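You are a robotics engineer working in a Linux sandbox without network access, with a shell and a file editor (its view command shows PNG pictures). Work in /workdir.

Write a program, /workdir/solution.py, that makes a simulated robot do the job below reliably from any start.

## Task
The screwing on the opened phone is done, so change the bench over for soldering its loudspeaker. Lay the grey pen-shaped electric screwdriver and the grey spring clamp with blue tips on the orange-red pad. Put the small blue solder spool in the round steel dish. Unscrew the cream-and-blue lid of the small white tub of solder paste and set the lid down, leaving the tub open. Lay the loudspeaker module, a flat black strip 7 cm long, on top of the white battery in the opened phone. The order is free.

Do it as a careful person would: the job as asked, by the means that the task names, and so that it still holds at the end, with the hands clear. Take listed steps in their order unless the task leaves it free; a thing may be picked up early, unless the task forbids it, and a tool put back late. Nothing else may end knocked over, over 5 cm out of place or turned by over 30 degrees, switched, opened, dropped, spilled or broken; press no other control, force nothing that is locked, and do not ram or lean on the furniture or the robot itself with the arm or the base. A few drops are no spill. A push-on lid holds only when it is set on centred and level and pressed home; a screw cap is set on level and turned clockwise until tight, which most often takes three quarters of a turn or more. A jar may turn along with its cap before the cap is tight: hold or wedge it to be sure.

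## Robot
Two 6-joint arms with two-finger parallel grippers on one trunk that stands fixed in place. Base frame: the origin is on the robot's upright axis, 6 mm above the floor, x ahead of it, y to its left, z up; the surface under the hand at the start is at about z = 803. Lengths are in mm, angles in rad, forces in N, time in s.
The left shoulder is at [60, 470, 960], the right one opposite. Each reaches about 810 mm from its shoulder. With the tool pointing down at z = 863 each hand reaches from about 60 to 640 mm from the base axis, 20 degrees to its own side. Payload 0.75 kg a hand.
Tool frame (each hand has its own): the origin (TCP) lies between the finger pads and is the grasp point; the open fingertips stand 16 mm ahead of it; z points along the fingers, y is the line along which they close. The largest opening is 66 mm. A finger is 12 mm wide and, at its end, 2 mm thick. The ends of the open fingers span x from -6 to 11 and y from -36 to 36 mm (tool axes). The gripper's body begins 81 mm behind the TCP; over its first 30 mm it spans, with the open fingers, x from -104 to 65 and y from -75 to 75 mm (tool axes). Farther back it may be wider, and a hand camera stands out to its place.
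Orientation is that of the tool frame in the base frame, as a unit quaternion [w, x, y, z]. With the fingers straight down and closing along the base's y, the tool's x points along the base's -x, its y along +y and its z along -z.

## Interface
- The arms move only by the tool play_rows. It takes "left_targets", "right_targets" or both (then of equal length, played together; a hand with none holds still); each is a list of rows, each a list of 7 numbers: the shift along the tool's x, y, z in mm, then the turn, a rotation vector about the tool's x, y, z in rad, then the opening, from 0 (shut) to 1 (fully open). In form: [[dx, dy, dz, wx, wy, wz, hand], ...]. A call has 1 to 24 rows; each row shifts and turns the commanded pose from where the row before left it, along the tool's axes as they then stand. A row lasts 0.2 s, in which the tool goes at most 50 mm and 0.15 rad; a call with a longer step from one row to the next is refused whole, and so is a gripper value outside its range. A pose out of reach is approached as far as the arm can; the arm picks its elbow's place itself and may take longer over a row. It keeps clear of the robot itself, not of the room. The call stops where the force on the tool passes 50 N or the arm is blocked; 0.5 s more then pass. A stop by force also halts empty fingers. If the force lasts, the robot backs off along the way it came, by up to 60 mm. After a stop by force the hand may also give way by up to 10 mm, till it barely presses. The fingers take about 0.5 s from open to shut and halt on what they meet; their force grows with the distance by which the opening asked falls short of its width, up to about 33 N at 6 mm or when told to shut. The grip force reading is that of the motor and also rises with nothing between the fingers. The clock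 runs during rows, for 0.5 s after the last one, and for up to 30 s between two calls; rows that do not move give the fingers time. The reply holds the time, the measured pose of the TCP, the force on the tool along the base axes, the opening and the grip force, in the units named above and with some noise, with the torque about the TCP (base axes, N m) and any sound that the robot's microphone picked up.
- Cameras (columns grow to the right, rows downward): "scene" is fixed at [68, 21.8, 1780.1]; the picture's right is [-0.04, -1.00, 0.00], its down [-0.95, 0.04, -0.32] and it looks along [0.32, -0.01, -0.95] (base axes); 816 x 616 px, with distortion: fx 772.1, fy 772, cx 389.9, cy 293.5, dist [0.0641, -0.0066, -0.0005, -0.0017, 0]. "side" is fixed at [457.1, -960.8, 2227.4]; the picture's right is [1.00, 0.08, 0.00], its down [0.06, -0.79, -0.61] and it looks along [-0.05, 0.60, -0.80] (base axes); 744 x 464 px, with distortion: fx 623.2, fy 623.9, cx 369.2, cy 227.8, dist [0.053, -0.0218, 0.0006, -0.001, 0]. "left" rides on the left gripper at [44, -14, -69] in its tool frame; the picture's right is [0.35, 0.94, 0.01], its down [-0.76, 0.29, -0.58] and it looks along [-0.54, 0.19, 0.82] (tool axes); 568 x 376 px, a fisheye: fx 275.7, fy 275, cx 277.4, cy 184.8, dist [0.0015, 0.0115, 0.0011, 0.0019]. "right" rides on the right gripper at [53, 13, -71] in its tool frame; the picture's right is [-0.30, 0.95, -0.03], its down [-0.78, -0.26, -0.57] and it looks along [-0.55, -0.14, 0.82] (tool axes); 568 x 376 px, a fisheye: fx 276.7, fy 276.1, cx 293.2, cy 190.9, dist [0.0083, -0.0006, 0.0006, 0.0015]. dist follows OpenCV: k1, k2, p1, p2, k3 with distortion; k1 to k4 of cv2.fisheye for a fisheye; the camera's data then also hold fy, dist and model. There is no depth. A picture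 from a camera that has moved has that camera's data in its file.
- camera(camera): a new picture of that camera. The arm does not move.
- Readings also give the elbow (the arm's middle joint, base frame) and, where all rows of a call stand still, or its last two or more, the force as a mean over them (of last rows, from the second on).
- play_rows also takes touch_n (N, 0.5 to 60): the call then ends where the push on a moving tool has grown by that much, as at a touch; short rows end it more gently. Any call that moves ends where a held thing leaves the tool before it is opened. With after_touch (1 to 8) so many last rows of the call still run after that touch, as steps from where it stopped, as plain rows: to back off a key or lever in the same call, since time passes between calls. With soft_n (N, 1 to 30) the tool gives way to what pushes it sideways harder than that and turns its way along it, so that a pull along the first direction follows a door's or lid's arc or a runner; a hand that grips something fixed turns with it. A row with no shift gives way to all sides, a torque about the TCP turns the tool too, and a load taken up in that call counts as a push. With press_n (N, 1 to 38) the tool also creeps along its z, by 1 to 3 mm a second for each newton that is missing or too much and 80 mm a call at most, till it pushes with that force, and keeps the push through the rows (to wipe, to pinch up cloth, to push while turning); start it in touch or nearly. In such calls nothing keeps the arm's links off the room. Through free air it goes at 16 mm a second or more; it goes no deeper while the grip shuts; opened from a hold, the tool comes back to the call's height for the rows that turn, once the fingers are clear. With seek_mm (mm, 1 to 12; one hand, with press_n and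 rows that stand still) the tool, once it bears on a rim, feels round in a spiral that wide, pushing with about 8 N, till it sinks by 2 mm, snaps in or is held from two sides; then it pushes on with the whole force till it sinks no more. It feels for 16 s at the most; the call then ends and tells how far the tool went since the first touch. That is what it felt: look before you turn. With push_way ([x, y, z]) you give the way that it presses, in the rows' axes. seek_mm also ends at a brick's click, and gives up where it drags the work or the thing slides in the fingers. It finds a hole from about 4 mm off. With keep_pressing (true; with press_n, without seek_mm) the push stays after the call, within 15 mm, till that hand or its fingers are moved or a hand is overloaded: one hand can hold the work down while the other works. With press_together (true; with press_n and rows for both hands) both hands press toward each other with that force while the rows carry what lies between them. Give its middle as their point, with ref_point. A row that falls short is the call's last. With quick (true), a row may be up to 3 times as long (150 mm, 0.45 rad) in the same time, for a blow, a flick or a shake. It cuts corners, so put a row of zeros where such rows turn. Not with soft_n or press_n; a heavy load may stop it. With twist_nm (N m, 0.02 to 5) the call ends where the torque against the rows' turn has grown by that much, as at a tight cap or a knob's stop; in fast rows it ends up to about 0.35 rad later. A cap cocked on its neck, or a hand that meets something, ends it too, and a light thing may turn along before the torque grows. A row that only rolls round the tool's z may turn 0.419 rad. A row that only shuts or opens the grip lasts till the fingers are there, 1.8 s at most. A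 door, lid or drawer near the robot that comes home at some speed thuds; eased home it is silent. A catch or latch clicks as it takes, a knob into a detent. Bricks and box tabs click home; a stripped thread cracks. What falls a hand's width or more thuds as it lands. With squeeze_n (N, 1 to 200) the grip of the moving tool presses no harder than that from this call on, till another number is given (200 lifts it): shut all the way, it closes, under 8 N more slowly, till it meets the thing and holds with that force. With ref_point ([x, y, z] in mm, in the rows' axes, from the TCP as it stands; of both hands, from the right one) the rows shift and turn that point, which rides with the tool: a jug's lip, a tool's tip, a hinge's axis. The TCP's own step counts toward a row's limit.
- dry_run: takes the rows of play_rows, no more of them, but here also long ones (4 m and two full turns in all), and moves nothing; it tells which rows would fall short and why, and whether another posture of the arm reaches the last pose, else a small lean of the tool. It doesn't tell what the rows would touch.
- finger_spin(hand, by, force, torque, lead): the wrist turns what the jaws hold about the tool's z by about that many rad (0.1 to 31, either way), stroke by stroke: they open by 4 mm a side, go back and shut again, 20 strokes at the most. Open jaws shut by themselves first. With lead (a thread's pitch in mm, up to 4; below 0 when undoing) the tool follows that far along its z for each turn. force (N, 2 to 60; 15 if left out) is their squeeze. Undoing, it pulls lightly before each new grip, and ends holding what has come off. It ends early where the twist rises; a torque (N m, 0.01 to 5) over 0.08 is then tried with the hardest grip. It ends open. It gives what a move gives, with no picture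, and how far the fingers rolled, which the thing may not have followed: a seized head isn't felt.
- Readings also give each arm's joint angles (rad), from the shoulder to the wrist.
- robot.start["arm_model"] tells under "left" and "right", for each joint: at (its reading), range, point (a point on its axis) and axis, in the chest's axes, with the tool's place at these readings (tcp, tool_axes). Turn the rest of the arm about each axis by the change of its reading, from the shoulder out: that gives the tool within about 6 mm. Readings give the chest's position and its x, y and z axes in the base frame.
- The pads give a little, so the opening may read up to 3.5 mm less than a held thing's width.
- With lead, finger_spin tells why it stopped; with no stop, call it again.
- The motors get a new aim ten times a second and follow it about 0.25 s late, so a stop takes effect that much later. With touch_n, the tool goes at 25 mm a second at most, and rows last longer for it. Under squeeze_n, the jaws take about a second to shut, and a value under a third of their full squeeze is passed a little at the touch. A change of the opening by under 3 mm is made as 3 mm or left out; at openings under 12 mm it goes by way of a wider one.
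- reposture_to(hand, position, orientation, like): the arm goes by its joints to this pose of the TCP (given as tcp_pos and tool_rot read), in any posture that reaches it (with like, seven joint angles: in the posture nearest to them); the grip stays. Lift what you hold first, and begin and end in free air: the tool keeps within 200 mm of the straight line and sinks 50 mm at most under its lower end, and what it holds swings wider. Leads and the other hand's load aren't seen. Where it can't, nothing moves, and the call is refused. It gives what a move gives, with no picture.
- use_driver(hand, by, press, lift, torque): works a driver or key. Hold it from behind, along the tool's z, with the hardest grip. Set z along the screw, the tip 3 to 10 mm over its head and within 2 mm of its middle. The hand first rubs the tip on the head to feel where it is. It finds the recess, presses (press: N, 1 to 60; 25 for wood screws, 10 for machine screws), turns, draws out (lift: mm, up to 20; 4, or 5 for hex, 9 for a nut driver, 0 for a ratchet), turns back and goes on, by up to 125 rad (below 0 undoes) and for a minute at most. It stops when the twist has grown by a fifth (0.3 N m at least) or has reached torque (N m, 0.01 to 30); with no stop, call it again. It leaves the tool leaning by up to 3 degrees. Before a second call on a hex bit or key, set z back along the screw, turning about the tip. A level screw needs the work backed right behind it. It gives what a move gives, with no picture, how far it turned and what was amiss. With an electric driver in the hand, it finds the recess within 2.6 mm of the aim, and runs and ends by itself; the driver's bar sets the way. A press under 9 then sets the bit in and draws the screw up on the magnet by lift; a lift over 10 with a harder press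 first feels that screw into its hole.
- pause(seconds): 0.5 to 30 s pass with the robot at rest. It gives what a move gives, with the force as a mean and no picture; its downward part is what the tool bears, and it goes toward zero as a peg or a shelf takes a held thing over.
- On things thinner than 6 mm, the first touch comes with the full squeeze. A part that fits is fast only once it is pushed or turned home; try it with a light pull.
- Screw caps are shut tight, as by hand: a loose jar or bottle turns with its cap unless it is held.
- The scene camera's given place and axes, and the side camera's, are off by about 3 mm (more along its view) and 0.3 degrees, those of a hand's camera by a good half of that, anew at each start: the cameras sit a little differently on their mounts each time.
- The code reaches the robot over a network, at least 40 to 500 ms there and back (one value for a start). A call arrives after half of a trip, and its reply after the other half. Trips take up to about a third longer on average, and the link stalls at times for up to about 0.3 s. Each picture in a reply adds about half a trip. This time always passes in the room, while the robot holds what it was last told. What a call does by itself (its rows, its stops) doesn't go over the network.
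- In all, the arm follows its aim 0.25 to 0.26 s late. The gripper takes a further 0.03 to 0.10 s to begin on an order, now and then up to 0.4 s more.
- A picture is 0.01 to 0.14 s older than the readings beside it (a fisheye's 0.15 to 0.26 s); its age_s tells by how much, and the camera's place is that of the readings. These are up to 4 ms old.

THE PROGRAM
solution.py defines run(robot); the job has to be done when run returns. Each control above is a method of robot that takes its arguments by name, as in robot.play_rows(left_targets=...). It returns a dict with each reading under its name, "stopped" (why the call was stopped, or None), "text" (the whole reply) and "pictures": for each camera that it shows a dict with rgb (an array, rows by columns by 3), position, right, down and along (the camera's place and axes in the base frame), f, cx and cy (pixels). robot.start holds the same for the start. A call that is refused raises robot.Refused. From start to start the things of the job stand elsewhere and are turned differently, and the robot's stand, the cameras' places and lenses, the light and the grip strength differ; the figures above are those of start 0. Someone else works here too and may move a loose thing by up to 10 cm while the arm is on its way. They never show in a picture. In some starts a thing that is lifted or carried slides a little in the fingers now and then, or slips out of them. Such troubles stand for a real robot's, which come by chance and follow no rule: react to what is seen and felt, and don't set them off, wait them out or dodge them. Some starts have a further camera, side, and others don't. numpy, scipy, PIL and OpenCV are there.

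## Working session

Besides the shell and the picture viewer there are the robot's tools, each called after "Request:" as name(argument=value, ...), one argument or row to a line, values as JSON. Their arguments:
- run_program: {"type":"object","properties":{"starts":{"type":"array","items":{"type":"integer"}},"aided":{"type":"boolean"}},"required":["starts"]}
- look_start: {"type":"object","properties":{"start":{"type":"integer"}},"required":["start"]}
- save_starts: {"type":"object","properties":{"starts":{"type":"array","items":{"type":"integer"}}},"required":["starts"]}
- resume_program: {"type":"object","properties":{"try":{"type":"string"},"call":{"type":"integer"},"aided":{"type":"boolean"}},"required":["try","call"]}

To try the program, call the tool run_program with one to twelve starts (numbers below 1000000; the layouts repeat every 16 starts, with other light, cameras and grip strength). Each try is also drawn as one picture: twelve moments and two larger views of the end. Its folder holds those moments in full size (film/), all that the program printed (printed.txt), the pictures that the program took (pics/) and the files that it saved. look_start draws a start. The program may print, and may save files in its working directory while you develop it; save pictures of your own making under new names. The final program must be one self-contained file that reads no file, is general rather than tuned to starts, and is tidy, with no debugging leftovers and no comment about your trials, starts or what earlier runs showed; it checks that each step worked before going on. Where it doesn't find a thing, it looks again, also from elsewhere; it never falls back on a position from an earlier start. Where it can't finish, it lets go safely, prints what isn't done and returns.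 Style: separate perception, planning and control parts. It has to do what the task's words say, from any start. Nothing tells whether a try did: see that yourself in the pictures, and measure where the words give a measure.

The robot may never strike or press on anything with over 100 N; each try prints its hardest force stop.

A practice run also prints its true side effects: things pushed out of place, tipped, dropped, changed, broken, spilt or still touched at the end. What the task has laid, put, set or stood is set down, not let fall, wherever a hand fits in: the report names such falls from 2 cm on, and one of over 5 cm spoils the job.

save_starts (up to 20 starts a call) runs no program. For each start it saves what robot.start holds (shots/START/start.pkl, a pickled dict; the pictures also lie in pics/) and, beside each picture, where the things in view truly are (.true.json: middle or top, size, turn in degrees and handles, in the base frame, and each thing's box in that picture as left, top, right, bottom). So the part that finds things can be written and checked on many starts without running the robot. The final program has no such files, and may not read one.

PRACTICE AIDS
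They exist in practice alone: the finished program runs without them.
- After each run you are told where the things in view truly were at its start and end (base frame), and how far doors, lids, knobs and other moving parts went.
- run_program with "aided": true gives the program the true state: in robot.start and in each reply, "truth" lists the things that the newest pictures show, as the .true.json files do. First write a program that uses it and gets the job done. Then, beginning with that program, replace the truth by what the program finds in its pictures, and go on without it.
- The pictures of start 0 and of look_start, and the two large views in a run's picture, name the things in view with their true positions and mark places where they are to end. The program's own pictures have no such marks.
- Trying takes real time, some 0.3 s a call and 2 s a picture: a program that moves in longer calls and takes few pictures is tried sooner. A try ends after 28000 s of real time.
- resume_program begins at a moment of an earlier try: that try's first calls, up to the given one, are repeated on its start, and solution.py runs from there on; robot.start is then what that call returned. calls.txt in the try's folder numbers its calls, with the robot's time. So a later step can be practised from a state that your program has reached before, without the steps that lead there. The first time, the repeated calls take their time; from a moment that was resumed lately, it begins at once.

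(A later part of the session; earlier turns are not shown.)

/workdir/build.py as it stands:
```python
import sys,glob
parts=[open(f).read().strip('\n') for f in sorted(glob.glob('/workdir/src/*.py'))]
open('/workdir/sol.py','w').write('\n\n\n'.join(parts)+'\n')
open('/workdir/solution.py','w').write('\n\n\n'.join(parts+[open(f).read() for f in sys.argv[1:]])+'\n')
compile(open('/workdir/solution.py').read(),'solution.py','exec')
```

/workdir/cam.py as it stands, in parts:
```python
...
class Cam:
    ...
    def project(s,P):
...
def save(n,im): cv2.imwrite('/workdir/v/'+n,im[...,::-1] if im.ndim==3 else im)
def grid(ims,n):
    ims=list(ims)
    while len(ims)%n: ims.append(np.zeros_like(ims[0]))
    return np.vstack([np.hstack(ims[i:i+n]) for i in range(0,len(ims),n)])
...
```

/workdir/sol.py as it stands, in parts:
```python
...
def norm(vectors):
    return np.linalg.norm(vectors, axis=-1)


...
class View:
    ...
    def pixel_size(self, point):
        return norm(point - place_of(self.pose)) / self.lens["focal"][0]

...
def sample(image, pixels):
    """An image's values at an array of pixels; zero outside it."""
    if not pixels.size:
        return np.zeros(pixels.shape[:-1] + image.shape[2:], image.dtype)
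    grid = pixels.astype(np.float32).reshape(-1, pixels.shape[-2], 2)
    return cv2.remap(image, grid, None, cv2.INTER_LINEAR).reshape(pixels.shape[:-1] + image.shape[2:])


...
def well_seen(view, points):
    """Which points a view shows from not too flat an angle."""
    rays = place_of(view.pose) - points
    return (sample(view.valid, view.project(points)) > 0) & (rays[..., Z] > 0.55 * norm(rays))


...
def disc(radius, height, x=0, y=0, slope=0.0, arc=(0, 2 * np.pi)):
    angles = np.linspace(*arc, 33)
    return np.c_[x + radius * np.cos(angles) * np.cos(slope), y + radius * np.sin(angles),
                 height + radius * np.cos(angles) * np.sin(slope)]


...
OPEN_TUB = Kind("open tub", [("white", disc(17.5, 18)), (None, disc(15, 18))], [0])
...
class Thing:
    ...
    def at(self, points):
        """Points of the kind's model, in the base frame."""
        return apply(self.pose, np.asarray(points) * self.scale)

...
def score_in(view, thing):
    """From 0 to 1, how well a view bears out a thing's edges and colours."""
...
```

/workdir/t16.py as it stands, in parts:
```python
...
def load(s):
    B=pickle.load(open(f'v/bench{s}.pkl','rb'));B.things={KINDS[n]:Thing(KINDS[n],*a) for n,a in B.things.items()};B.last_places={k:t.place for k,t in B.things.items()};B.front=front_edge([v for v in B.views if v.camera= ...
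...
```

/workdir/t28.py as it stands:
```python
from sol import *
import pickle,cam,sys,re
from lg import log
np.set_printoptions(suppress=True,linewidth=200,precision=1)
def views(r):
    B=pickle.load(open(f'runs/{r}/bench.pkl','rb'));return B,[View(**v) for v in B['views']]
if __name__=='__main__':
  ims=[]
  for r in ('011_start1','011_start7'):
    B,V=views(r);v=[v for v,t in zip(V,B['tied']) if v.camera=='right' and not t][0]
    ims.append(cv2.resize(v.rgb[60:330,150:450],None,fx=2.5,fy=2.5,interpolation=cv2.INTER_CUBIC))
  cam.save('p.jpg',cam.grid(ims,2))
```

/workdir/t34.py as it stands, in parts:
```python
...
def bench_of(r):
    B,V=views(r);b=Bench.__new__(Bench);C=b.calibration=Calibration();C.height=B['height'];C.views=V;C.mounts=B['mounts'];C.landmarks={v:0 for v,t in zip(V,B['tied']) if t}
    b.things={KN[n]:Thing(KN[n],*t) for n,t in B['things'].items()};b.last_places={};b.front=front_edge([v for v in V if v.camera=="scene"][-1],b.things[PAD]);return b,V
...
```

Request:
run_program(
  starts=[30,32],
  aided=true,
)

```text
start 30: the program ran to its end; ended at 3341 s after 924 calls; force stops 0; side effects: solder spool tipped; picture: runs/024_start30/film.png
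truly, at the start (base frame, mm): electric screwdriver middle [362.0, -56.0, 744.0], turned -86.0 degrees; heat pad middle [488.0, 5.0, 749.0], turned -93.0 degrees; solder spool middle [319.0, 170.0, 748.0], turned 101.0 degrees; parts dish top [316.0, 324.0, 737.0], turned -78.0 degrees; solder paste tub middle [329.0, 224.0, 743.0], turned -81.0 degrees; loudspeaker module middle [341.0, 112.0, 736.0], turned -3.0 degrees; phone battery middle [310.0, 27.0, 742.0], turned -89.0 degrees; spring clamp middle [289.0, -181.0, 740.0], turned -8.0 degrees; red test probe middle [367.0, 105.0, 939.0], turned 97.0 degrees; microscope head middle [408.0, 111.0, 1056.0], slid to -0.0 (shut -19.0, open 19.0); focus knob middle [487.0, 144.0, 1056.0], turned to -0.0 degrees (shut -150.0, open 150.0); flat screwdriver middle [437.0, 322.0, 758.0], turned -90.0 degrees; tighten button middle [362.0, -52.0, 753.0], slid to -0.0 (shut 0.0, open 1.0); opened phone middle [310.0, 15.0, 741.0], turned -89.0 degrees; loosen button middle [363.0, -68.0, 752.0], slid to -0.0 (shut 0.0, open 1.0); padded envelope middle [314.0, -3.0, 736.0], turned -104.0 degrees
truly, at the end (base frame, mm): electric screwdriver middle [481.0, -24.0, 759.0], turned -150.0 degrees; heat pad middle [488.0, 6.0, 749.0], turned -93.0 degrees; solder spool middle [294.0, 258.0, 745.0], turned 12.0 degrees; parts dish top [316.0, 325.0, 737.0], turned -78.0 degrees; solder paste tub middle [301.0, 132.0, 743.0], turned -68.0 degrees; loudspeaker module middle [324.0, 105.0, 736.0], turned 39.0 degrees; phone battery middle [310.0, 27.0, 742.0], turned -89.0 degrees; spring clamp middle [457.0, 15.0, 757.0], turned -132.0 degrees; 9 V battery middle [405.0, -507.0, 758.0], turned -65.0 degrees; spray trigger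 middle [280.0, -371.0, 745.0], turned to -0.0 degrees (shut 0.0, open 22.0); pliers arm middle [382.0, -428.0, 739.0], turned to -0.0 degrees (shut 0.0, open 28.0); orange pliers middle [378.0, -418.0, 738.0], turned -8.0 degrees; button middle [380.0, -653.0, 786.0], slid to -0.0 (shut 0.0, open 1.0); alcohol sprayer middle [296.0, -331.0, 750.0], turned -1.0 degrees; logic board middle [298.0, -637.0, 736.0], turned -60.0 degrees; parts dish middle [316.0, 325.0, 744.0], turned -78.0 degrees
truly, parts that move: microscope head slides from -19 (shut) to 19 (open) mm: -0 at the start, -0 to -0 on the way, -0 at the end; focus knob turns from -150 (shut) to 150 (open) degrees: -0 at the start, -0 to -0 on the way, -0 at the end; tighten button slides from 0 (shut) to 1 (open) mm: -0 at the start, -0 to -0 on the way, -0 at the end; loosen button slides from 0 (shut) to 1 (open) mm: -0 at the start, -0 to -0 on the way, -0 at the end; screwdriver bit turns from 0 (shut) to 360 (open) degrees: 0 at the start, 0 to 0 on the way, 0 at the end; spray trigger turns from 0 (shut) to 22 (open) degrees: -0 at the start, -0 to -0 on the way, -0 at the end; pliers arm turns from 0 (shut) to 28 (open) degrees: -0 at the start, -0 to -0 on the way, -0 at the end; button slides from 0 (shut) to 1 (open) mm: -0 at the start, -0 to -0 on the way, -0 at the end
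Trying to put the solder spool in the dish: dropped.
Trying to put the solder spool in the dish: the spool was not found.
Trying to put the solder spool in the dish: the spool was not found.
Trying to lay the screwdriver on the pad: stopped in row 6 (right hand): the held thing left the tool; the commanded pose is now the measured one.
Trying to open the tub and set its lid down: dropped.
Trying to open the tub and set its lid down: dropped.
Trying to open the tub and set its lid down: the left hand missed the open tub.
Trying to lay the loudspeaker on the battery: dropped.
Trying to lay the loudspeaker on the battery: the loudspeaker is not where it seemed to be.
Trying to lay the loudspeaker on the battery: the loudspeaker is not where it seemed to be.
Trying to put the solder spool in the dish: the spool was not found.
Trying to put the solder spool in the dish: the spool was not found.
Trying to put the solder spool in the dish: the spool was not found.
Trying to open the tub and set its lid down: the left hand missed the open tub.
Trying to open the tub and set its lid down: the left hand missed the open tub.
Trying to open the tub and set its lid down: the left hand missed the open tub.
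Trying to lay the loudspeaker on the battery: the loudspeaker is not where it seemed to be.
Trying to lay the loudspeaker on the battery: the loudspeaker is not where it seemed to be.
Trying to lay the loudspeaker on the battery: the loudspeaker is not where it seemed to be.
Not done: put the solder spool in the dish; open the tub and set its lid down; lay the loudspeaker on the battery.

start 32: the program ran to its end; ended at 1117 s after 395 calls; force stops 0; side effects: solder spool tipped; picture: runs/024_start32/film.png
truly, at the start (base frame, mm): electric screwdriver middle [413.0, -95.0, 812.0], turned -80.0 degrees; heat pad middle [545.0, -15.0, 819.0], turned -87.0 degrees; solder spool middle [339.0, 233.0, 816.0], turned -147.0 degrees; parts dish top [338.0, 329.0, 805.0], turned -74.0 degrees; solder paste tub middle [358.0, 116.0, 812.0], turned -82.0 degrees; loudspeaker module middle [373.0, 86.0, 805.0], turned 3.0 degrees; phone battery middle [349.0, -10.0, 810.0], turned -84.0 degrees; spring clamp middle [348.0, -240.0, 810.0], turned -2.0 degrees; red test probe middle [402.0, 81.0, 1027.0], turned 108.0 degrees; microscope head middle [446.0, 92.0, 1156.0], slid to -0.0 (shut -21.0, open 21.0); tub lid middle [358.0, 116.0, 823.0], turned -82.0 degrees; tighten button middle [414.0, -91.0, 822.0], slid to -0.0 (shut 0.0, open 1.0); loosen button middle [416.0, -108.0, 822.0], slid to -0.0 (shut 0.0, open 1.0); hex bolt middle [404.0, 212.0, 809.0], turned -78.0 degrees; plastic washer middle [382.0, 183.0, 804.0], turned -69.0 degrees; opened phone middle [350.0, -23.0, 810.0], turned -84.0 degrees
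truly, at the end (base frame, mm): electric screwdriver middle [541.0, -32.0, 829.0], turned -141.0 degrees; heat pad middle [545.0, -15.0, 819.0], turned -87.0 degrees; solder spool middle [351.0, 304.0, 827.0], turned 148.0 degrees; parts dish top [338.0, 329.0, 805.0], turned -74.0 degrees; solder paste tub middle [367.0, 142.0, 812.0], turned -74.0 degrees; loudspeaker module middle [347.0, -6.0, 815.0], turned 101.0 degrees; phone battery middle [349.0, -9.0, 810.0], turned -84.0 degrees; spring clamp middle [506.0, 1.0, 827.0], turned -121.0 degrees; spray trigger middle [358.0, -449.0, 815.0], turned to -0.0 degrees (shut 0.0, open 22.0); alcohol sprayer middle [372.0, -403.0, 820.0], turned 4.0 degrees; long driver bit middle [332.0, -347.0, 805.0], turned -34.0 degrees; cotton bud middle [353.0, -336.0, 805.0], turned -25.0 degrees; parts dish middle [338.0, 329.0, 813.0], turned -74.0 degrees; pliers arm middle [476.0, -500.0, 807.0], turned to -0.0 degrees (shut 0.0, open 28.0); orange pliers middle [470.0, -489.0, 807.0], turned -2.0 degrees; thin rubber ring middle [321.0, -279.0, 804.0], turned -87.0 degrees
truly, parts that move: microscope head slides from -21 (shut) to 21 (open) mm: -0 at the start, -0 to -0 on the way, -0 at the end; tighten button slides from 0 (shut) to 1 (open) mm: -0 at the start, -0 to -0 on the way, -0 at the end; loosen button slides from 0 (shut) to 1 (open) mm: -0 at the start, -0 to -0 on the way, -0 at the end; screwdriver bit turns from 0 (shut) to 360 (open) degrees: -0 at the start, -0 to -0 on the way, -0 at the end; spray trigger turns from 0 (shut) to 22 (open) degrees: -0 at the start, -0 to -0 on the way, -0 at the end; pliers arm turns from 0 (shut) to 28 (open) degrees: -0 at the start, -0 to -0 on the way, -0 at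 the end; sprung jaw slides from 0 (shut) to 15 (open) mm: -0 at the start, -0 to -0 on the way, -0 at the end; clamp arm turns from 0 (shut) to 26 (open) degrees: -0 at the start, -0 to -0 on the way, -0 at the end
Trying to put the solder spool in the dish: dropped.
Trying to put the solder spool in the dish: the spool was not found.
Trying to put the solder spool in the dish: the spool was not found.
Trying to open the tub and set its lid down: dropped.
Trying to open the tub and set its lid down: dropped.
Trying to lay the loudspeaker on the battery: dropped.
Trying to put the solder spool in the dish: the spool was not found.
Trying to put the solder spool in the dish: the spool was not found.
Trying to put the solder spool in the dish: the spool was not found.
Not done: put the solder spool in the dish.
```

View /workdir/runs/024_start30/film.png

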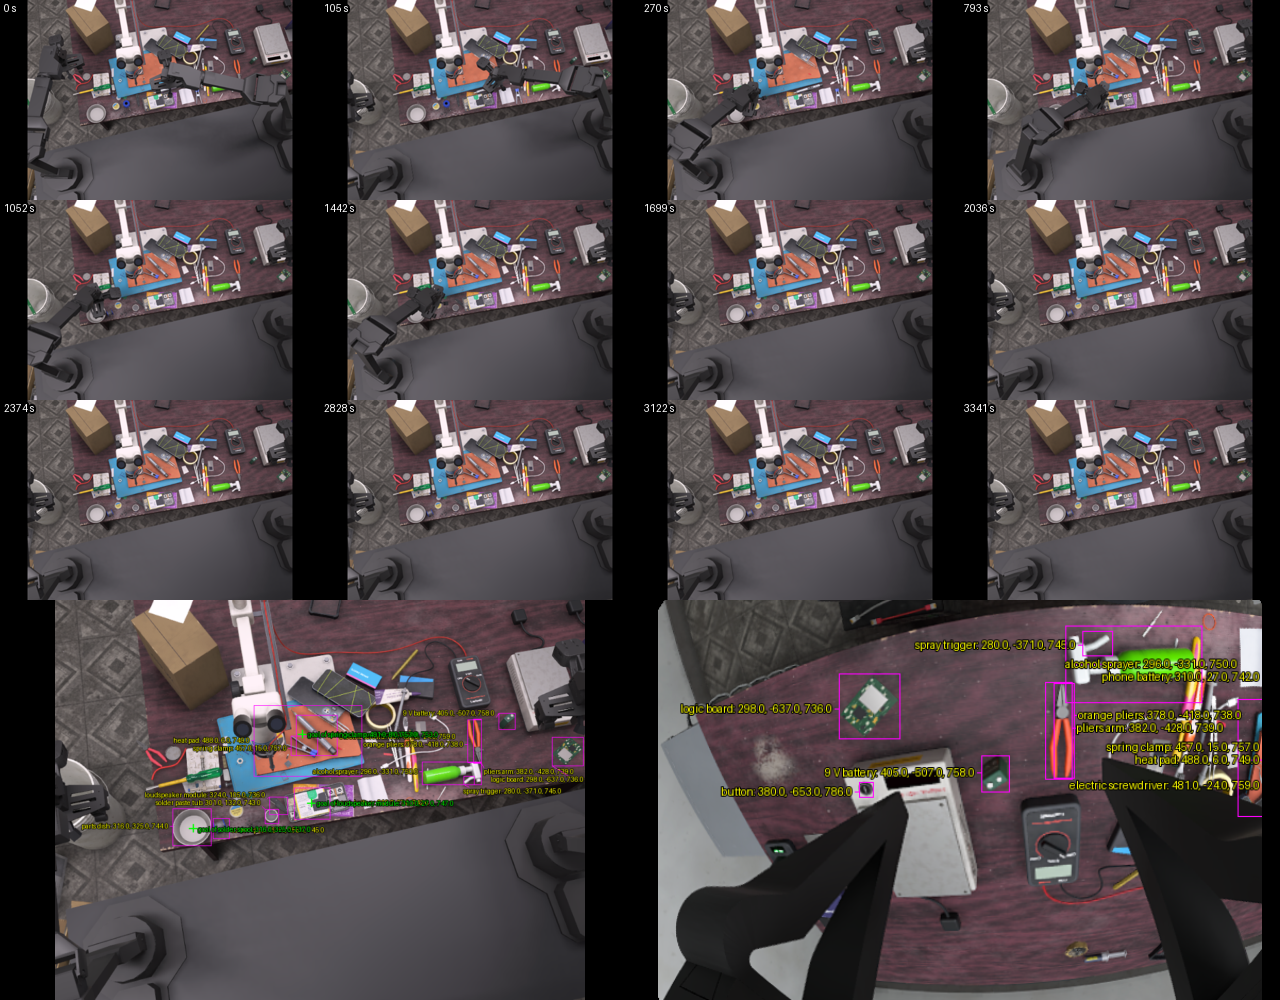

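```bash
cd /workdir && cat lg.py; python3 lg.py 024_start30 | head -70; cat dev_trace.py
```

```text
import pickle,sys,numpy as np,cam,cv2
def log(r): return pickle.load(open(f'/workdir/runs/{r}/log.pkl','rb'))
def moves(L):
    last={}
    for i,(n,k,r) in enumerate(L):
        T=r.get('truth') or [];T=T['things'] if isinstance(T,dict) else T
        names=[t['name'] for t in T]
        for t in T:
            if names.count(t['name'])>1 or t['name'] in('phone screw','sim tray'): continue
            p=np.r_[t.get('centre',t.get('top')),t.get('yaw',0)]
            if t['name'] in last and np.abs(p-last[t['name']]).max()>1.5: print(i,n,t['name'],last[t['name']],'->',p)
            if t['name'] not in last or np.abs(p-last[t['name']]).max()>1.5: last[t['name']]=p
def pics(L,idx,n=2,name='p.jpg'):
    ims=[]
    for i in idx:
        im=np.ascontiguousarray(list(L[i][2]['pictures'].values())[0]['rgb']);im=cv2.resize(im,(568,376));cv2.putText(im,str(i),(5,20),0,.7,(255,255,0),2);ims.append(im)
    cam.save(name,cam.grid(ims,n))
if __name__=='__main__':
    L=log(sys.argv[1])
    if len(sys.argv)>2: pics(L,[int(a) for a in sys.argv[2:]],3 if len(sys.argv)>6 else 2)
    else: moves(L)
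51 play_rows solder spool [319. 170. 748. 101.] -> [320. 169. 779. 102.]
52 play_rows solder spool [320. 169. 779. 102.] -> [316. 246. 777. 121.]
53 play_rows solder spool [316. 246. 777. 121.] -> [294. 258. 745.  12.]
129 play_rows screwdriver bit [356.  23. 745.   0.] -> [358.  24. 745.   0.]
130 play_rows electric screwdriver [362. -56. 744. -86.] -> [362. -58. 743. -86.]
130 play_rows loosen button [363. -68. 752.   0.] -> [364. -70. 752.   0.]
130 play_rows tighten button [362. -52. 753.   0.] -> [362. -55. 753.   0.]
130 play_rows screwdriver bit [358.  24. 745.   0.] -> [356.  20. 744.   0.]
142 play_rows electric screwdriver [362. -58. 743. -86.] -> [361. -65. 774. -85.]
142 play_rows loosen button [364. -70. 752.   0.] -> [363. -77. 783.   0.]
142 play_rows tighten button [362. -55. 753.   0.] -> [362. -61. 783.   0.]
142 play_rows screwdriver bit [356.  20. 744.   0.] -> [355.  13. 774.   0.]
143 play_rows electric screwdriver [361. -65. 774. -85.] -> [ 480.  -24.  777. -150.]
143 play_rows loosen button [363. -77. 783.   0.] -> [470. -31. 786.   0.]
143 play_rows tighten button [362. -61. 783.   0.] -> [484. -23. 786.   0.]
144 play_rows electric screwdriver [ 480.  -24.  777. -150.] -> [ 481.  -24.  759. -150.]
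144 play_rows loosen button [470. -31. 786.   0.] -> [471. -30. 769.   0.]
144 play_rows tighten button [484. -23. 786.   0.] -> [484. -23. 768.   0.]
158 play_rows spring clamp [ 289. -181.  740.   -8.] -> [ 295. -180.  772.   -9.]
158 play_rows clamp arm [ 297. -191.  741.    0.] -> [ 302. -191.  773.    0.]
159 play_rows spring clamp [ 295. -180.  772.   -9.] -> [ 349. -111.  781.  -51.]
159 play_rows clamp arm [ 302. -191.  773.    0.] -> [ 347. -124.  783.    0.]
160 play_rows spring clamp [ 349. -111.  781.  -51.] -> [ 458.   14.  773. -132.]
160 play_rows clamp arm [ 347. -124.  783.    0.] -> [445.  14. 773.   0.]
161 play_rows spring clamp [ 458.   14.  773. -132.] -> [ 457.   15.  756. -132.]
161 play_rows clamp arm [445.  14. 773.   0.] -> [444.  14. 757.   0.]
177 play_rows solder paste tub [329. 224. 743. -81.] -> [330. 224. 763. -81.]
177 play_rows tub lid [329. 224. 753. -59.] -> [330. 224. 773. -59.]
178 play_rows solder paste tub [330. 224. 763. -81.] -> [317. 185. 771. -68.]
178 play_rows tub lid [330. 224. 773. -59.] -> [318. 190. 780. -47.]
179 play_rows solder paste tub [317. 185. 771. -68.] -> [305. 152. 743. -72.]
179 play_rows tub lid [318. 190. 780. -47.] -> [305. 152. 753. -50.]
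196 play_rows solder paste tub [305. 152. 743. -72.] -> [304. 152. 761. -72.]
196 play_rows tub lid [305. 152. 753. -50.] -> [304. 152. 771. -50.]
197 play_rows solder paste tub [304. 152. 761. -72.] -> [297. 179. 772. -36.]
197 play_rows tub lid [304. 152. 771. -50.] -> [298. 183. 781. -16.]
198 play_rows solder paste tub [297. 179. 772. -36.] -> [309. 147. 774.  31.]
198 play_rows tub lid [298. 183. 781. -16.] -> [307. 152. 782.  50.]
218 play_rows solder paste tub [309. 147. 774.  31.] -> [308. 145. 773.  30.]
218 play_rows tub lid [307. 152. 782.  50.] -> [307. 151. 781.  84.]
219 play_rows solder paste tub [308. 145. 773.  30.] -> [306. 146. 772.  30.]
219 play_rows tub lid [307. 151. 781.  84.] -> [ 304.  153.  781. -156.]
220 play_rows solder paste tub [306. 146. 772.  30.] -> [302. 150. 775.  30.]
220 play_rows tub lid [ 304.  153.  781. -156.] -> [ 300.  157.  784. -156.]
221 play_rows solder paste tub [302. 150. 775.  30.] -> [305. 147. 772.  31.]
221 play_rows tub lid [ 300.  157.  784. -156.] -> [ 303.  154.  781. -156.]
226 play_rows tub lid [ 303.  154.  781. -156.] -> [ 302.  154.  781. -158.]
227 play_rows solder paste tub [305. 147. 772.  31.] -> [307. 147. 773.  30.]
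227 play_rows tub lid [ 302.  154.  781. -158.] -> [ 304.  154.  782. -131.]
228 play_rows solder paste tub [307. 147. 773.  30.] -> [306. 146. 771.  30.]
228 play_rows tub lid [ 304.  154.  782. -131.] -> [304. 154. 782.  -2.]
229 play_rows tub lid [304. 154. 782.  -2.] -> [303. 157. 791.  -2.]
230 play_rows tub lid [303. 157. 791.  -2.] -> [302. 159. 791.  -2.]
231 play_rows tub lid [302. 159. 791.  -2.] -> [337. 216. 782. -84.]
232 play_rows tub lid [337. 216. 782. -84.] -> [336. 214. 736. -86.]
246 play_rows solder paste tub [306. 146. 771.  30.] -> [315. 191. 809. -59.]
247 play_rows solder paste tub [315. 191. 809. -59.] -> [293. 129. 743. -62.]
276 play_rows loudspeaker module [341. 112. 736.  -3.] -> [342. 117. 736.   3.]
277 play_rows loudspeaker module [342. 117. 736.   3.] -> [341. 117. 758.   4.]
278 play_rows loudspeaker module [341. 117. 758.   4.] -> [313.  91. 760.  63.]
279 play_rows loudspeaker module [313.  91. 760.  63.] -> [310. 105. 743.  61.]
280 play_rows loudspeaker module [310. 105. 743.  61.] -> [309. 108. 743.  59.]
282 play_rows loudspeaker module [309. 108. 743.  59.] -> [310. 109. 742.  57.]
298 play_rows solder paste tub [293. 129. 743. -62.] -> [297. 125. 743. -62.]
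298 play_rows loudspeaker module [310. 109. 742.  57.] -> [315. 108. 742.  51.]
299 play_rows solder paste tub [297. 125. 743. -62.] -> [295. 129. 743. -62.]
299 play_rows loudspeaker module [315. 108. 742.  51.] -> [314. 111. 742.  51.]
301 play_rows solder paste tub [295. 129. 743. -62.] -> [300. 124. 743. -60.]
301 play_rows loudspeaker module [314. 111. 742.  51.] -> [321. 110. 742.  45.]
302 play_rows solder paste tub [300. 124. 743. -60.] -> [298. 129. 743. -60.]
def traced(cls,*names):
    for n in names:
        def wrap(f,n=n):
            def g(self,*a,**k):
                t=time.process_time();r=f(self,*a,**k);TRACE(self,n,a,k,r,time.process_time()-t);return r
            return g
        setattr(cls,n,wrap(getattr(cls,n)))
OUT=open('trace.txt','w')
def P(*a): print(len(REC.log)-1,*a,file=OUT,flush=True)
def TRACE(self,n,a,k,r,t):
    if n=='move': m=step_between(a[0][-1],self.pose);P(' move',self.hand[0],len(a[0]),tips_of(self.pose),'miss',tips_of(self.pose)-tips_of(a[0][-1]),round(np.degrees(norm(m[3:])),1),'F',self.read('force'),'w',self.width)
    elif n=='grip': P(' grip',a,self.width,self.read('grip_force'),tips_of(self.pose))
    elif n=='locate': P(' locate',a[0].name,[v.camera[0] for v in a[1]][:3],r and (r.place,round(np.degrees(r.yaw)),round(float(r.scale),3),round(float(r.score),2)),f'{t:.1f}s')
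    elif n=='add': P(' add',r.camera,self.calibration.agreeing[-1:],'h',round(self.height,1),self.calibration.errors[r]*[1,1,1,1e3,1e3,1e3],f'{t:.1f}s')
    elif n=='approach': L=np.linalg.inv(r.thing.pose)@r.grasp;P('approach',a[0].name,r.hand,'cost',round(r.cost),tips_of(L),'yaw',round(np.degrees(yaw_of(L))),'pitch',round(np.degrees(np.arccos(-L[2,2]))),'goal',r.thing_at(r.release).place)
    else: P(n,*(getattr(x,'name','') for x in a))
traced(Arm,'move','grip');traced(Bench,'locate','add');traced(Station,'approach','take','set_down','transfer','search','survey')
def dump_bench(S):
    C=S.bench.calibration
    pickle.dump(dict(views=[dict(camera=v.camera,rgb=v.rgb,lens=v.lens,given=v.given,pose=v.pose,valid=v.valid,joints=v.joints,opening=v.opening) for v in C.views],tied=[v in C.landmarks for v in C.views],height=C.height,mounts=C.mounts,errors={k:e for k,e in C.errors.items() if isinstance(k,str)},things={k.name:(t.place,t.yaw,t.scale) for k,t in S.bench.things.items()}),open('bench.pkl','wb'))
```

```bash
cd /workdir && python3 - <<'E'
import glob,pickle,numpy as np
for f in sorted(glob.glob('runs/0[12]*/log.pkl')):
    L=pickle.load(open(f,'rb'))
    for i,(n,k,r) in enumerate(L):
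        if r.get('stopped') and 'left the tool' in r['stopped']:
            h='left' if 'left_targets' in k else 'right'
            print(f.split('/')[1],i,r['stopped'][:32],len(k[h+'_targets']),[(round(L[j][2]['t'],1),L[j][2][h+'_gripper_width'],round(L[j][2][h+'_tcp_pos'][2])) for j in range(max(i-5,0),i+1)])
E
```

```text
011_start7 198 stopped in row 2 (left hand): th 3 [(526.7, 27.2, 741), (528.5, 27.2, 741), (530.3, 27.2, 741), (532.4, 27.2, 727), (534.2, 27.2, 725), (536.6, 0.0, 724)]Traceback (most recent call last):
  File "<stdin>", line 7, in <module>
KeyError: 't'
```

```bash
cd /workdir && cat > slips.py <<'E'
import glob,pickle,sys,numpy as np
for f in sorted(glob.glob(f'runs/{sys.argv[1]}*/log.pkl')):
    L=pickle.load(open(f,'rb'))
    for i,(n,k,r) in enumerate(L):
        if n=='play_rows' and r.get('stopped') and 'left the tool' in r['stopped']:
            h='left' if 'left_targets' in k else 'right'
            print(f.split('/')[1],i,r['stopped'][11:24],len(k[h+'_targets']),[(round(L[j][2]['t'],1),L[j][2][h+'_gripper_width'],round(L[j][2][h+'_tcp_pos'][2])) for j in range(max(i-4,0),i+1) if 't' in L[j][2]])
E
python3 slips.py '0[12]'
```

```text
011_start7 198 row 2 (left h 3 [(528.5, 27.2, 741), (530.3, 27.2, 741), (532.4, 27.2, 727), (534.2, 27.2, 725), (536.6, 0.0, 724)]
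012_start2 85 row 8 (right  8 [(218.8, 31.0, 804), (220.4, 31.0, 789), (222.9, 31.0, 758), (225.7, 16.3, 757)]
017_start25 85 row 7 (right  8 [(239.6, 30.0, 793), (241.6, 30.0, 778), (244.2, 30.0, 748), (246.9, 15.3, 748)]
018_start19 68 row 6 (right  9 [(174.1, 26.1, 867), (176.7, 26.1, 832), (178.7, 19.1, 831), (180.0, 16.2, 831), (182.3, 0.0, 864)]
018_start23 92 row 8 (right  8 [(236.6, 29.9, 760), (238.0, 29.9, 760), (240.5, 29.9, 727), (241.9, 29.9, 731), (245.1, 16.0, 732)]
021_start30 86 row 8 (right  8 [(223.4, 31.0, 802), (225.1, 31.0, 789), (227.5, 31.0, 759), (230.2, 16.5, 757)]
021_start33 69 row 14 (right 17 [(179.8, 25.5, 791), (181.7, 18.2, 790), (183.1, 15.6, 790), (185.5, 15.6, 823), (189.3, 0.0, 825)]
024_start30 130 row 6 (right  8 [(368.8, 24.5, 787), (370.2, 24.5, 788), (372.6, 23.5, 758), (374.6, 14.5, 754), (376.8, 0.0, 781)]
```

```bash
cd /workdir && awk '$1>=122 && $1<=144' runs/024_start30/trace.txt | cut -c1-170; echo; awk '$1>=60 && $1<=76' runs/021_start30/trace.txt | cut -c1-170; grep -h "grip.*screwdriver" runs/01[78]*/trace.txt runs/02*/trace.txt | cut -c1-150
```

```text
123  add right [326.] h 736.6 [-0.3  0.6 -0.2  1.2  0.5 -1.1] 2.9s
123  locate screwdriver ['r'] (array([366. , -52.6, 736.7]), 275, 0.914, 0.77) 0.6s
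123 approach screwdriver right cost 19 [25.6  0.   2.4] yaw 0 pitch 12 goal [471.8  -3.4 751.2]
125   go r [ 1.3  0.5 -2.5]
126   go r [-0.8 -1.3 -2.3]
127   go r [-0.4 -0.4 -1.4]
127  move r 1 [368.3 -85.4 770.4] miss [-0.4 -0.4 -1.4] 0.2 F [-7.2 -9.   4.4] w 24.5
128   go r [1.2 0.9 1. ]
128  move r 1 [369.4 -77.2 740.1] miss [1.2 0.9 1. ] 0.3 F [-13.4 -14.1  12.5] w 23.5
129  grip (np.float64(16.992005926373977), 200.0, 'screwdriver') 14.5 20.8 [369.7 -76.4 736.2]
130 TROUBLE stopped in row 6 (right hand): the held thing left the tool; the commanded pose is now the measured one
132   go r [1.9 1.9 6.4]
133   go r [1.9 0.1 4. ]
133  move r 1 [371.6 -88.2 788.5] miss [1.9 0.1 4. ] 0.9 F [11.3 10.8 -4.4] w 10.0
135   go r [-0.4 -0.2 -1. ]
135  move r 1 [367.  -89.8 783.6] miss [-0.4 -0.2 -1. ] 0.5 F [12.4 12.1 -5.7] w 65.8
137  add right [418.] h 736.5 [ 0.   0.3 -0.1 -0.   1.3 -0.8] 3.1s
137  locate screwdriver ['r'] (array([366.3, -55.9, 736.3]), 275, 0.915, 0.76) 0.6s
137 approach screwdriver right cost 20 [25.6  0.   2.4] yaw 0 pitch 12 goal [483.8 -21.4 751.1]
139   go r [-1.4 -0.2 -0.3]
139  move r 1 [367.5 -88.7 771.5] miss [-1.4 -0.2 -0.3] 0.3 F [ -9.4 -10.2   5. ] w 24.2
140   go r [0.8 0.1 0.9]
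140  move r 1 [369.1 -81.3 739.6] miss [0.8 0.1 0.9] 0.3 F [ -9.4 -12.5   8.4] w 24.0
141  grip (np.float64(17.01555637027388), 200.0, 'screwdriver') 14.8 20.8 [369.  -80.2 738.9]
142   go r [-1.8 -0.1 -2.7]
142  move r 1 [367.8 -87.3 769.4] miss [-1.8 -0.1 -2.7] 0.5 F [12.  12.1 -8.7] w 14.8
142 take 
143   go r [0.4 0.2 0.9]
143  move r 2 [463.4 -34.1 772.9] miss [0.4 0.2 0.9] 0.2 F [-16.5 -18.1   2.3] w 14.8
144   go r [ 0.7 -0.2  4.3]

60 set_down 
62  add left [278.] h 736.3 [-0.1  0.   0.2 -1.7 -0.5  0.2] 2.0s
62  locate spool ['l'] (array([318.7, 321.2, 738.3]), 45, 0.951, 0.95) 0.2s
62 transfer spool 
62 STEP lay the screwdriver on the pad
63   go l [ 0.1 -1.6 -2.2]
63  move l 1 [300.1 478.4 997.8] miss [ 0.1 -1.6 -2.2] 0.4 F [ 1.3 -0.5 -9. ] w 66.0
64   go r [ 1.3  1.  -0.4]
64  move r 1 [369.  -79.4 783.9] miss [ 1.3  1.  -0.4] 0.2 F [-11.1 -13.6   3.1] w 66.0
66  add right [475.] h 736.3 [-0.   0.1 -0.1  0.9  0.2 -0.1] 2.5s
66  locate screwdriver ['r'] (array([365.3, -54.5, 736.6]), 275, 0.91, 0.75) 0.6s
66 approach screwdriver right cost 19 [25.5 -0.   1.4] yaw 0 pitch 0 goal [465.6 -34.8 750.9]
68   go r [ 0.4  0.3 -0.4]
68  move r 1 [367.8 -79.6 770.1] miss [ 0.4  0.3 -0.4] 0.2 F [1.9 1.  5.8] w 23.8
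69   go r [-0.3  0.5 -1.6]
69  move r 1 [367.1 -79.4 736.4] miss [-0.3  0.5 -1.6] 0.4 F [1.2 1.  5.7] w 23.8
71  grip (np.float64(16.920934178647293), 200.0, 'screwdriver') 14.8 20.4 [367.3 -79.  735.2]
72   go r [-1.1 -0.  -2.3]
72  move r 1 [366.2 -79.  765.3] miss [-1.1 -0.  -2.3] 0.2 F [  0.4   1.1 -10. ] w 14.8
72 take 
73   go r [ 0.1  0.7 -0.1]
73  move r 1 [461.4 -58.3 767.5] miss [ 0.1  0.7 -0.1] 0.2 F [-16.5 -16.6   1.8] w 14.8
74   go r [-1.1 -0.6  3.9]
76   go r [ 0.1  0.9 -1. ]
76  move r 1 [463.3 -59.  783.3] miss [ 0.1  0.9 -1. ] 0.1 F [ 0.6  0.1 -8.3] w 23.8
69  grip (np.float64(18.291273390595627), 200.0, 'screwdriver') 16.1 32.8 [ 372.9 -214.   801.2]
72  grip (np.float64(18.726367200477398), 200.0, 'screwdriver') 16.1 33.2 [ 450.1 -120.7  819.2]
69  grip (np.float64(16.014074939333977), 200.0, 'screwdriver') 14.0 29.1 [ 383.  -204.4  699.2]
75  grip (np.float64(18.235437961201168), 200.0, 'screwdriver') 15.6 33.0 [ 332.4 -113.7  800.2]
69  grip (np.float64(16.528014812654206), 200.0, 'screwdriver') 14.2 32.8 [ 437.1 -105.1  732.4]
69  grip (np.float64(16.32757293874913), 200.0, 'screwdriver') 14.1 26.2 [ 438.2 -138.9  723.1]
68  grip (np.float64(19.109033768901458), 200.0, 'screwdriver') 16.3 22.9 [ 419.4 -118.7  806.4]
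68  grip (np.float64(17.052511508214277), 200.0, 'screwdriver') 14.8 33.0 [ 375.3 -155.2  745. ]
67  grip (np.float64(18.70797578736822), 200.0, 'screwdriver') 16.2 33.0 [ 371.8 -134.7  822.1]
79  grip (np.float64(18.771808556735706), 200.0, 'screwdriver') 15.8 32.4 [ 375.  -137.1  822.2]
72  grip (np.float64(16.498673004795663), 200.0, 'screwdriver') 14.3 21.3 [397.  -75.6 714.1]
71  grip (np.float64(18.055928823085562), 200.0, 'screwdriver') 15.8 33.0 [ 397.1 -122.2  808.9]
70  grip (np.float64(16.275106479179584), 200.0, 'screwdriver') 14.1 26.2 [ 436.9 -139.2  723.3]
72  grip (np.float64(18.909912191188194), 200.0, 'screwdriver') 16.3 27.2 [ 384.5 -164.5  818.6]
70  grip (np.float64(18.39071068545453), 200.0, 'screwdriver') 15.6 33.0 [407.5 -71.7 801.1]
71  grip (np.float64(16.920934178647293), 200.0, 'screwdriver') 14.8 20.4 [367.3 -79.  735.2]
69  grip (np.float64(17.05673103876032), 200.0, 'screwdriver') 14.5 33.0 [ 334.4 -113.8  750.5]
69  grip (np.float64(18.729795934209324), 200.0, 'screwdriver') 16.4 26.1 [ 418.9 -118.7  803.8]
67  grip (np.float64(17.9939408840949), 200.0, 'screwdriver') 15.6 33.1 [ 345.6 -103.7  777.6]
91  grip (np.float64(18.434415771187304), 200.0, 'screwdriver') 16.0 33.4 [448.5 -73.5 798.9]
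8  grip (np.float64(17.94038232047237), 200.0, 'screwdriver') 15.6 32.5 [ 345.2 -103.4  777.6]
23  grip (np.float64(17.909572871223308), 200.0, 'screwdriver') 15.2 33.0 [442.9 -52.  793.2]
129  grip (np.float64(16.992005926373977), 200.0, 'screwdriver') 14.5 20.8 [369.7 -76.4 736.2]
141  grip (np.float64(17.01555637027388), 200.0, 'screwdriver') 14.8 20.8 [369.  -80.2 738.9]
125  grip (np.float64(18.779967196576663), 200.0, 'screwdriver') 16.4 26.0 [ 418.5 -118.6  804.3]
```

```bash
cd /workdir && cat > t48.py <<'E'
import glob,pickle,sys,numpy as np
N={'solder spool':'sp','electric screwdriver':'dr','spring clamp':'cl','loudspeaker module':'ls','tub lid':'lid'}
for f in sorted(glob.glob(f'runs/{sys.argv[1]}*/log.pkl')):
    L=pickle.load(open(f,'rb'));o=f.split('/')[1][:];cur=None;z0={}
    for i,(n,k,r) in enumerate(L):
        if n!='play_rows': continue
        h='left' if 'left_targets' in k else 'right';T=r.get('truth') or [];T=T['things'] if isinstance(T,dict) else T
        if k[h+'_targets'][-1][6]>0 or r[h+'_gripper_width']<3:
            if cur and cur[1]==h: cur=None
            continue
        c=[(np.linalg.norm(np.array(t['centre'])-r[h+'_tcp_pos']),t) for t in T if t['name'] in N]
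        if not c: continue
        d,t=min(c,key=lambda x:x[0]);dz=t['centre'][2]-r[h+'_tcp_pos'][2]
        if t['name']=='tub lid': continue
        if cur!=(t['name'],h): cur=(t['name'],h);o+=' '+N[t['name']];b=dz
        else: o+=f' {dz-b:.0f}'
    print(o)
E
python3 t48.py '01[78]'; python3 t48.py 024
```

```text
017_start20 sp -0 0 1 0 dr -0 0 -1 cl -0 -1 -1 -1 -1 ls -1 2 -7 -0 -0
017_start21 sp 0 -0 -0 -1 dr -0 0 -0 -2 cl 0 0 1 0 ls -5 -4 -10 -4 -4 -0
017_start22 sp 1 0 0 0 0 dr 0 -1 -1 cl -1 -3 -2 -2 -1 ls ls -3 -4 -3 1
017_start24 sp -1 -1 -1 -2 -0 dr -1 -0 -1 cl -1 -3 -4 -3 ls ls -5 -6 -4 1
017_start25 sp 0 0 0 0 dr 0 0 3 2 cl 0 -1 -0 -1 -1 -2 -2 -1 ls -8 -5 0 ls -1 -1 -1 -1
017_start27 sp -0 0 0 1 dr 0 0 -1 cl -0 0 1 1 ls sp 16 ls -7 -7 -6 -1
018_start16 sp -0 -0 2 dr 0 0 -1 -2 cl 0 -1 2 1 ls -1 -2 -3 -2 -0
018_start18 sp 1 -1 -1 dr 0 0 -0 cl 0 0 2 2 ls ls -5 -4 1
018_start19 sp -0 1 0 dr dr 0 0 0 -1 cl 1 1 3 4 4 ls -2 18 ls 0 1 0 1
018_start23 sp 0 1 0 2 dr -0 0 1 0 cl 0 -0 0 -2 -2 -2 ls 1 ls -2 -2 -2 0
018_start26 sp 0 -1 -0 -0 dr -1 1 1 cl 0 -1 -0 0 ls 6 21 17 36 ls -2 -2 -2 0 0 0 2
018_start27 sp 0 1 1 1 dr 0 -0 -1 cl -0 -1 0 0 ls sp 16
024_start30 sp 1 1 dr dr 1 2 1 cl 0 0 4 3 ls ls -2 -3
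024_start32 sp 0 0 dr 1 -1 -2 cl -0 0 1 1 ls 19 ls -2 -2 -7 ls 1 1 1
```

```bash
cd /workdir && cat t34.py | head -12; cat > t49.py <<'E'
from t34 import *
import cam
ims=[]
for run,p in (('024_start30',[297,256,745]),('024_start32',[351,304,827])):
    b,V=bench_of(run);p=np.array(p,float);n=0
    for i,v in enumerate(V[15:45]):
        if well_seen(v,p[None]).all() and (v.pixel_size(p)<.75 or n==0):
            u=v.project(p);r=45/v.pixel_size(p);M=np.array([[100/r,0,100-u[0]*100/r],[0,100/r,100-u[1]*100/r]]);im=cv2.warpAffine(np.ascontiguousarray(v.rgb).astype(np.uint8),M,(200,200),flags=cv2.INTER_CUBIC);cv2.putText(im,str(i+15),(3,15),0,.5,(255,255,0));ims.append(im);n+=1
            if n==6: break
cam.save('p.jpg',cam.grid(ims,6))
E
python3 build.py; python3 t49.py
```

```text
from t28 import *
KN={k.name:k for k in (PAD,MICROSCOPE,*LOOSE_THINGS,LID,OPEN_TUB)}
def bench_of(r):
    B,V=views(r);b=Bench.__new__(Bench);C=b.calibration=Calibration();C.height=B['height'];C.views=V;C.mounts=B['mounts'];C.landmarks={v:0 for v,t in zip(V,B['tied']) if t}
    b.things={KN[n]:Thing(KN[n],*t) for n,t in B['things'].items()};b.last_places={};b.front=front_edge([v for v in V if v.camera=="scene"][-1],b.things[PAD]);return b,V
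if __name__=='__main__':
  for r,p,y in (('012_start7',[327.6,20,718],104),('012_start15',[275.4,-9.8,760],102)):
    b,V=bench_of(r);o=''
    for i,v in enumerate(V[:42]):
        t=b.things[SPEAKER]=Thing(SPEAKER,np.array(p)+[1.5,-1,0],np.radians(y+2),b.scale)
        if seen_share(v,t)>.7: s=b.locate(SPEAKER,[v],around(t.place,14),.1);o+=f' {i}{v.camera[:2]}:{s.score if s else 0:.2f}'
    print(o)
```

View /workdir/v/p.jpg

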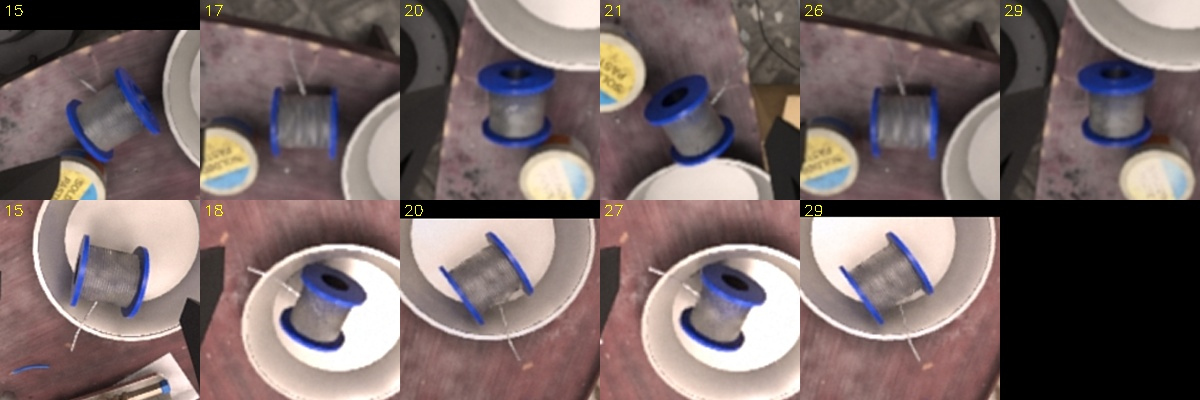

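```bash
cd /workdir && awk '$1>=229 && $1<=306' runs/024_start30/trace.txt | grep -v "  go\| add " | cut -c1-140 | head -64
```

```text
229  rel [-2.1 -1.9 27.9] 33.5 30.2
230  move l 1 [303.6 157.8 787.8] miss [0.9 0.7 0.7] 0.2 F [ 7.7 -8.1 -8.1] w 33.5
233 DROPPED lid
233 TROUBLE dropped
238  move l 2 [303.2 156.6 788.1] miss [ 0.4 -0.5  1.1] 0.3 F [ 0.4  0.1 -6. ] w 47.0
239  move l 1 [305.5 146.  770.1] miss [-0.8  0.1 -1.8] 0.3 F [-4.7  7.   7.7] w 47.0
240  grip (np.float64(35.14228751032576), 20, 'open tub') 31.0 21.5 [306.6 144.  771.1]
242  move r 1 [317.6 118.6 778.8] miss [-0.7  0.5 -2. ] 0.4 F [ 10.6  16.7 -11.2] w 49.2
243  move r 1 [325.3  91.7 807.9] miss [-0.2 -0.3 -0.2] 0.4 F [ 11.2  15.9 -10.5] w 49.2
245  move r 1 [ 299.4 -478.8  999.1] miss [-0.6  1.2 -0.9] 0.6 F [ 2.5  1.4 -8. ] w 49.2
248 DROPPED open tub
248 TROUBLE dropped
253  move l 2 [316.6 194.7 783.9] miss [-0.  -1.1 -0.1] 0.4 F [-6.5  8.8  4.4] w 66.0
255  locate open tub ['l'] (array([331.7, 210.4, 736.2]), -45, 0.891, 0.9) 0.1s
256  move l 1 [332.6 209.3 785.1] miss [ 0.9 -1.1  1.1] 0.6 F [ 8.8 -9.4 -6.8] w 66.0
258  locate open tub ['l'] (array([334.6, 210.6, 735.8]), -45, 0.893, 0.91) 0.2s
258 approach open tub left cost 200 [-0.   0.   8.9] yaw -80 pitch 0 goal [339.6 224.  736.7]
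261  move l 1 [335.8 209.7 763.3] miss [ 1.2 -1.   0.5] 0.2 F [-8.8  7.3  1.8] w 41.0
262  move l 1 [335.1 210.3 744.6] miss [ 0.6 -0.4 -0.1] 0.2 F [ 2.1 -2.   6.2] w 41.0
263 TROUBLE the left hand missed the open tub
265  move l 1 [335.9 211.4 786.2] miss [ 1.6 -0.4  2.2] 0.4 F [ 3.8 -3.5 -8. ] w 10.0
266 STEP lay the loudspeaker on the battery
269  move l 3 [320.1 124.8 782.8] miss [-0.7  0.3 -1.2] 0.3 F [-7.8 11.   2.7] w 66.0
271  locate loudspeaker ['l'] (array([345.5, 113.5, 737.1]), 357, 0.928, 0.66) 0.4s
271 approach loudspeaker left cost 82 [-16.7   4.   -3.8] yaw 9 pitch 4 goal [313.8  28.  745.7]
273  move l 1 [326.1 117.9 756.4] miss [-1.3 -0.2  0.1] 0.4 F [-7.7  9.1  4.7] w 24.8
276  grip (np.float64(15.782977122694826), 12, 'loudspeaker') 13.0 12.2 [329.2 117.8 735.6]
277  move l 1 [329.1 117.5 759.8] miss [ 1.5 -0.2  1.2] 0.1 F [  7.7 -11.1  -7.8] w 13.0
277 take 
280 DROPPED loudspeaker
280 TROUBLE dropped
282  move l 1 [305.2  70.2 784.6] miss [ 0.9 -0.2  0.5] 0.5 F [-0.3  1.8 -8.6] w 11.0
284  move l 1 [308.4  77.2 784.4] miss [-1.6  0.   0.4] 0.2 F [  8.6 -15.7  -4.8] w 66.0
286  locate loudspeaker ['l'] (array([307.9, 101.9, 736.1]), 59, 0.911, 0.44) 0.7s
288  move l 3 [307.2 106.7 782.8] miss [ 0.  -0.1 -1.2] 0.3 F [-7.3 12.1  3.1] w 66.0
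290  locate loudspeaker ['l'] (array([313.7, 111.3, 735.9]), 54, 0.903, 0.61) 0.4s
291  move l 1 [309.7 108.9 785.5] miss [ 0.2 -0.9  1.6] 0.4 F [  6.8 -13.9  -5.8] w 66.0
293  locate loudspeaker ['l'] (array([313.8, 111.4, 736.2]), 54, 0.905, 0.64) 0.4s
293 approach loudspeaker left cost 32 [ 7.2  1.3 -3.7] yaw 179 pitch 4 goal [313.8  28.  745.7]
297  move l 1 [315.6 117.1 753.8] miss [-0.4  0.4 -1.9] 0.1 F [-0.9 -1.7  4.8] w 23.8
299  move l 1 [317.5 116.3 756.7] miss [ 1.5 -0.3  1. ] 0.3 F [-0.8  1.5 -8.4] w 23.8
302  move l 1 [317.4 116.5 757. ] miss [ 1.4 -0.2  1.3] 0.3 F [ 1.3 -0.5 -9. ] w 19.8
305  move l 1 [316.3 116.4 755.5] miss [ 0.3 -0.3 -0.2] 0.2 F [ 0.6 -0.1 -9.3] w 15.8
306 TROUBLE the fingers do not get down beside the loudspeaker
```

```bash
cd /workdir && sed -i 's/b.last_places={}/b.last_known=dict(b.things)/' t34.py && cat > t49.py <<'E'
from t34 import *
import cam,glob
ims=[]
def crop(v,p,w=30):
    u=v.project(p);r=w/v.pixel_size(p);M=np.array([[70/r,0,70-u[0]*70/r],[0,70/r,70-u[1]*70/r]]);return cv2.warpAffine(np.ascontiguousarray(v.rgb).astype(np.uint8),M,(140,140),flags=cv2.INTER_CUBIC)
for run in sorted(glob.glob('runs/021*')+glob.glob('runs/018*')):
    b,V=bench_of(run[5:]);t=b.things[OPEN_TUB];p=t.at([0,0,18]);o=run[5:]
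    for vs in ([v for v in V if v.camera=='left'],[v for v in V if v.camera=='scene'][-1:]):
        v=max(vs[-6:],key=lambda v:score_in(v,t));ims.append(crop(v,p))
        g=t.at(np.vstack([disc(r,18) for r in (3,7,10,13)]));o+=f' {score_in(v,t):.2f} '+str(np.percentile(sample(v.shades,v.project(g)),[10,90],axis=0).T.ravel().astype(float).round(2).tolist())
    print(o)
cam.save('p.jpg',cam.grid(ims,8))
E
python3 t49.py
```

```text
018_start16 0.95 [4.4, 4.83, -0.0, 0.01, -0.01, 0.01] 0.88 [4.86, 5.05, -0.01, 0.0, 0.01, 0.03]
018_start18 0.94 [4.21, 4.65, 0.01, 0.02, -0.09, -0.02] 0.88 [4.68, 4.86, -0.01, 0.02, -0.01, 0.01]
018_start19 0.77 [4.23, 4.56, -0.01, 0.02, -0.01, 0.02] 0.84 [4.74, 4.9, -0.01, 0.01, 0.02, 0.04]
018_start23 0.92 [4.79, 5.06, -0.03, -0.01, 0.01, 0.05] 0.74 [5.0, 5.17, -0.01, -0.0, 0.02, 0.03]
018_start26 0.95 [4.34, 4.73, -0.01, 0.02, 0.0, 0.03] 0.87 [4.83, 4.98, 0.01, 0.01, -0.01, 0.01]
018_start27 0.95 [4.57, 4.89, -0.02, -0.01, 0.0, 0.03] 0.86 [4.69, 4.87, -0.01, 0.01, 0.01, 0.04]
021_start28 0.93 [4.56, 4.94, -0.0, 0.02, 0.02, 0.05] 0.84 [4.85, 5.01, 0.03, 0.05, -0.01, 0.0]
021_start29 0.94 [4.58, 4.88, 0.01, 0.02, 0.0, 0.02] 0.82 [4.81, 5.0, 0.03, 0.05, -0.05, -0.02]
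021_start30 0.95 [4.56, 4.89, -0.02, -0.0, 0.03, 0.04] 0.86 [4.6, 4.8, -0.02, 0.01, 0.02, 0.05]
021_start31 0.84 [4.31, 4.65, -0.0, 0.02, -0.04, 0.02] 0.81 [4.79, 4.99, -0.01, 0.0, 0.03, 0.05]
021_start32 0.95 [4.62, 5.0, -0.02, -0.0, -0.01, 0.01] 0.78 [4.93, 5.06, -0.0, 0.01, -0.01, 0.01]
021_start33 0.94 [4.35, 4.8, -0.0, 0.01, -0.02, 0.01] 0.91 [4.76, 4.96, -0.02, -0.0, 0.02, 0.05]
```

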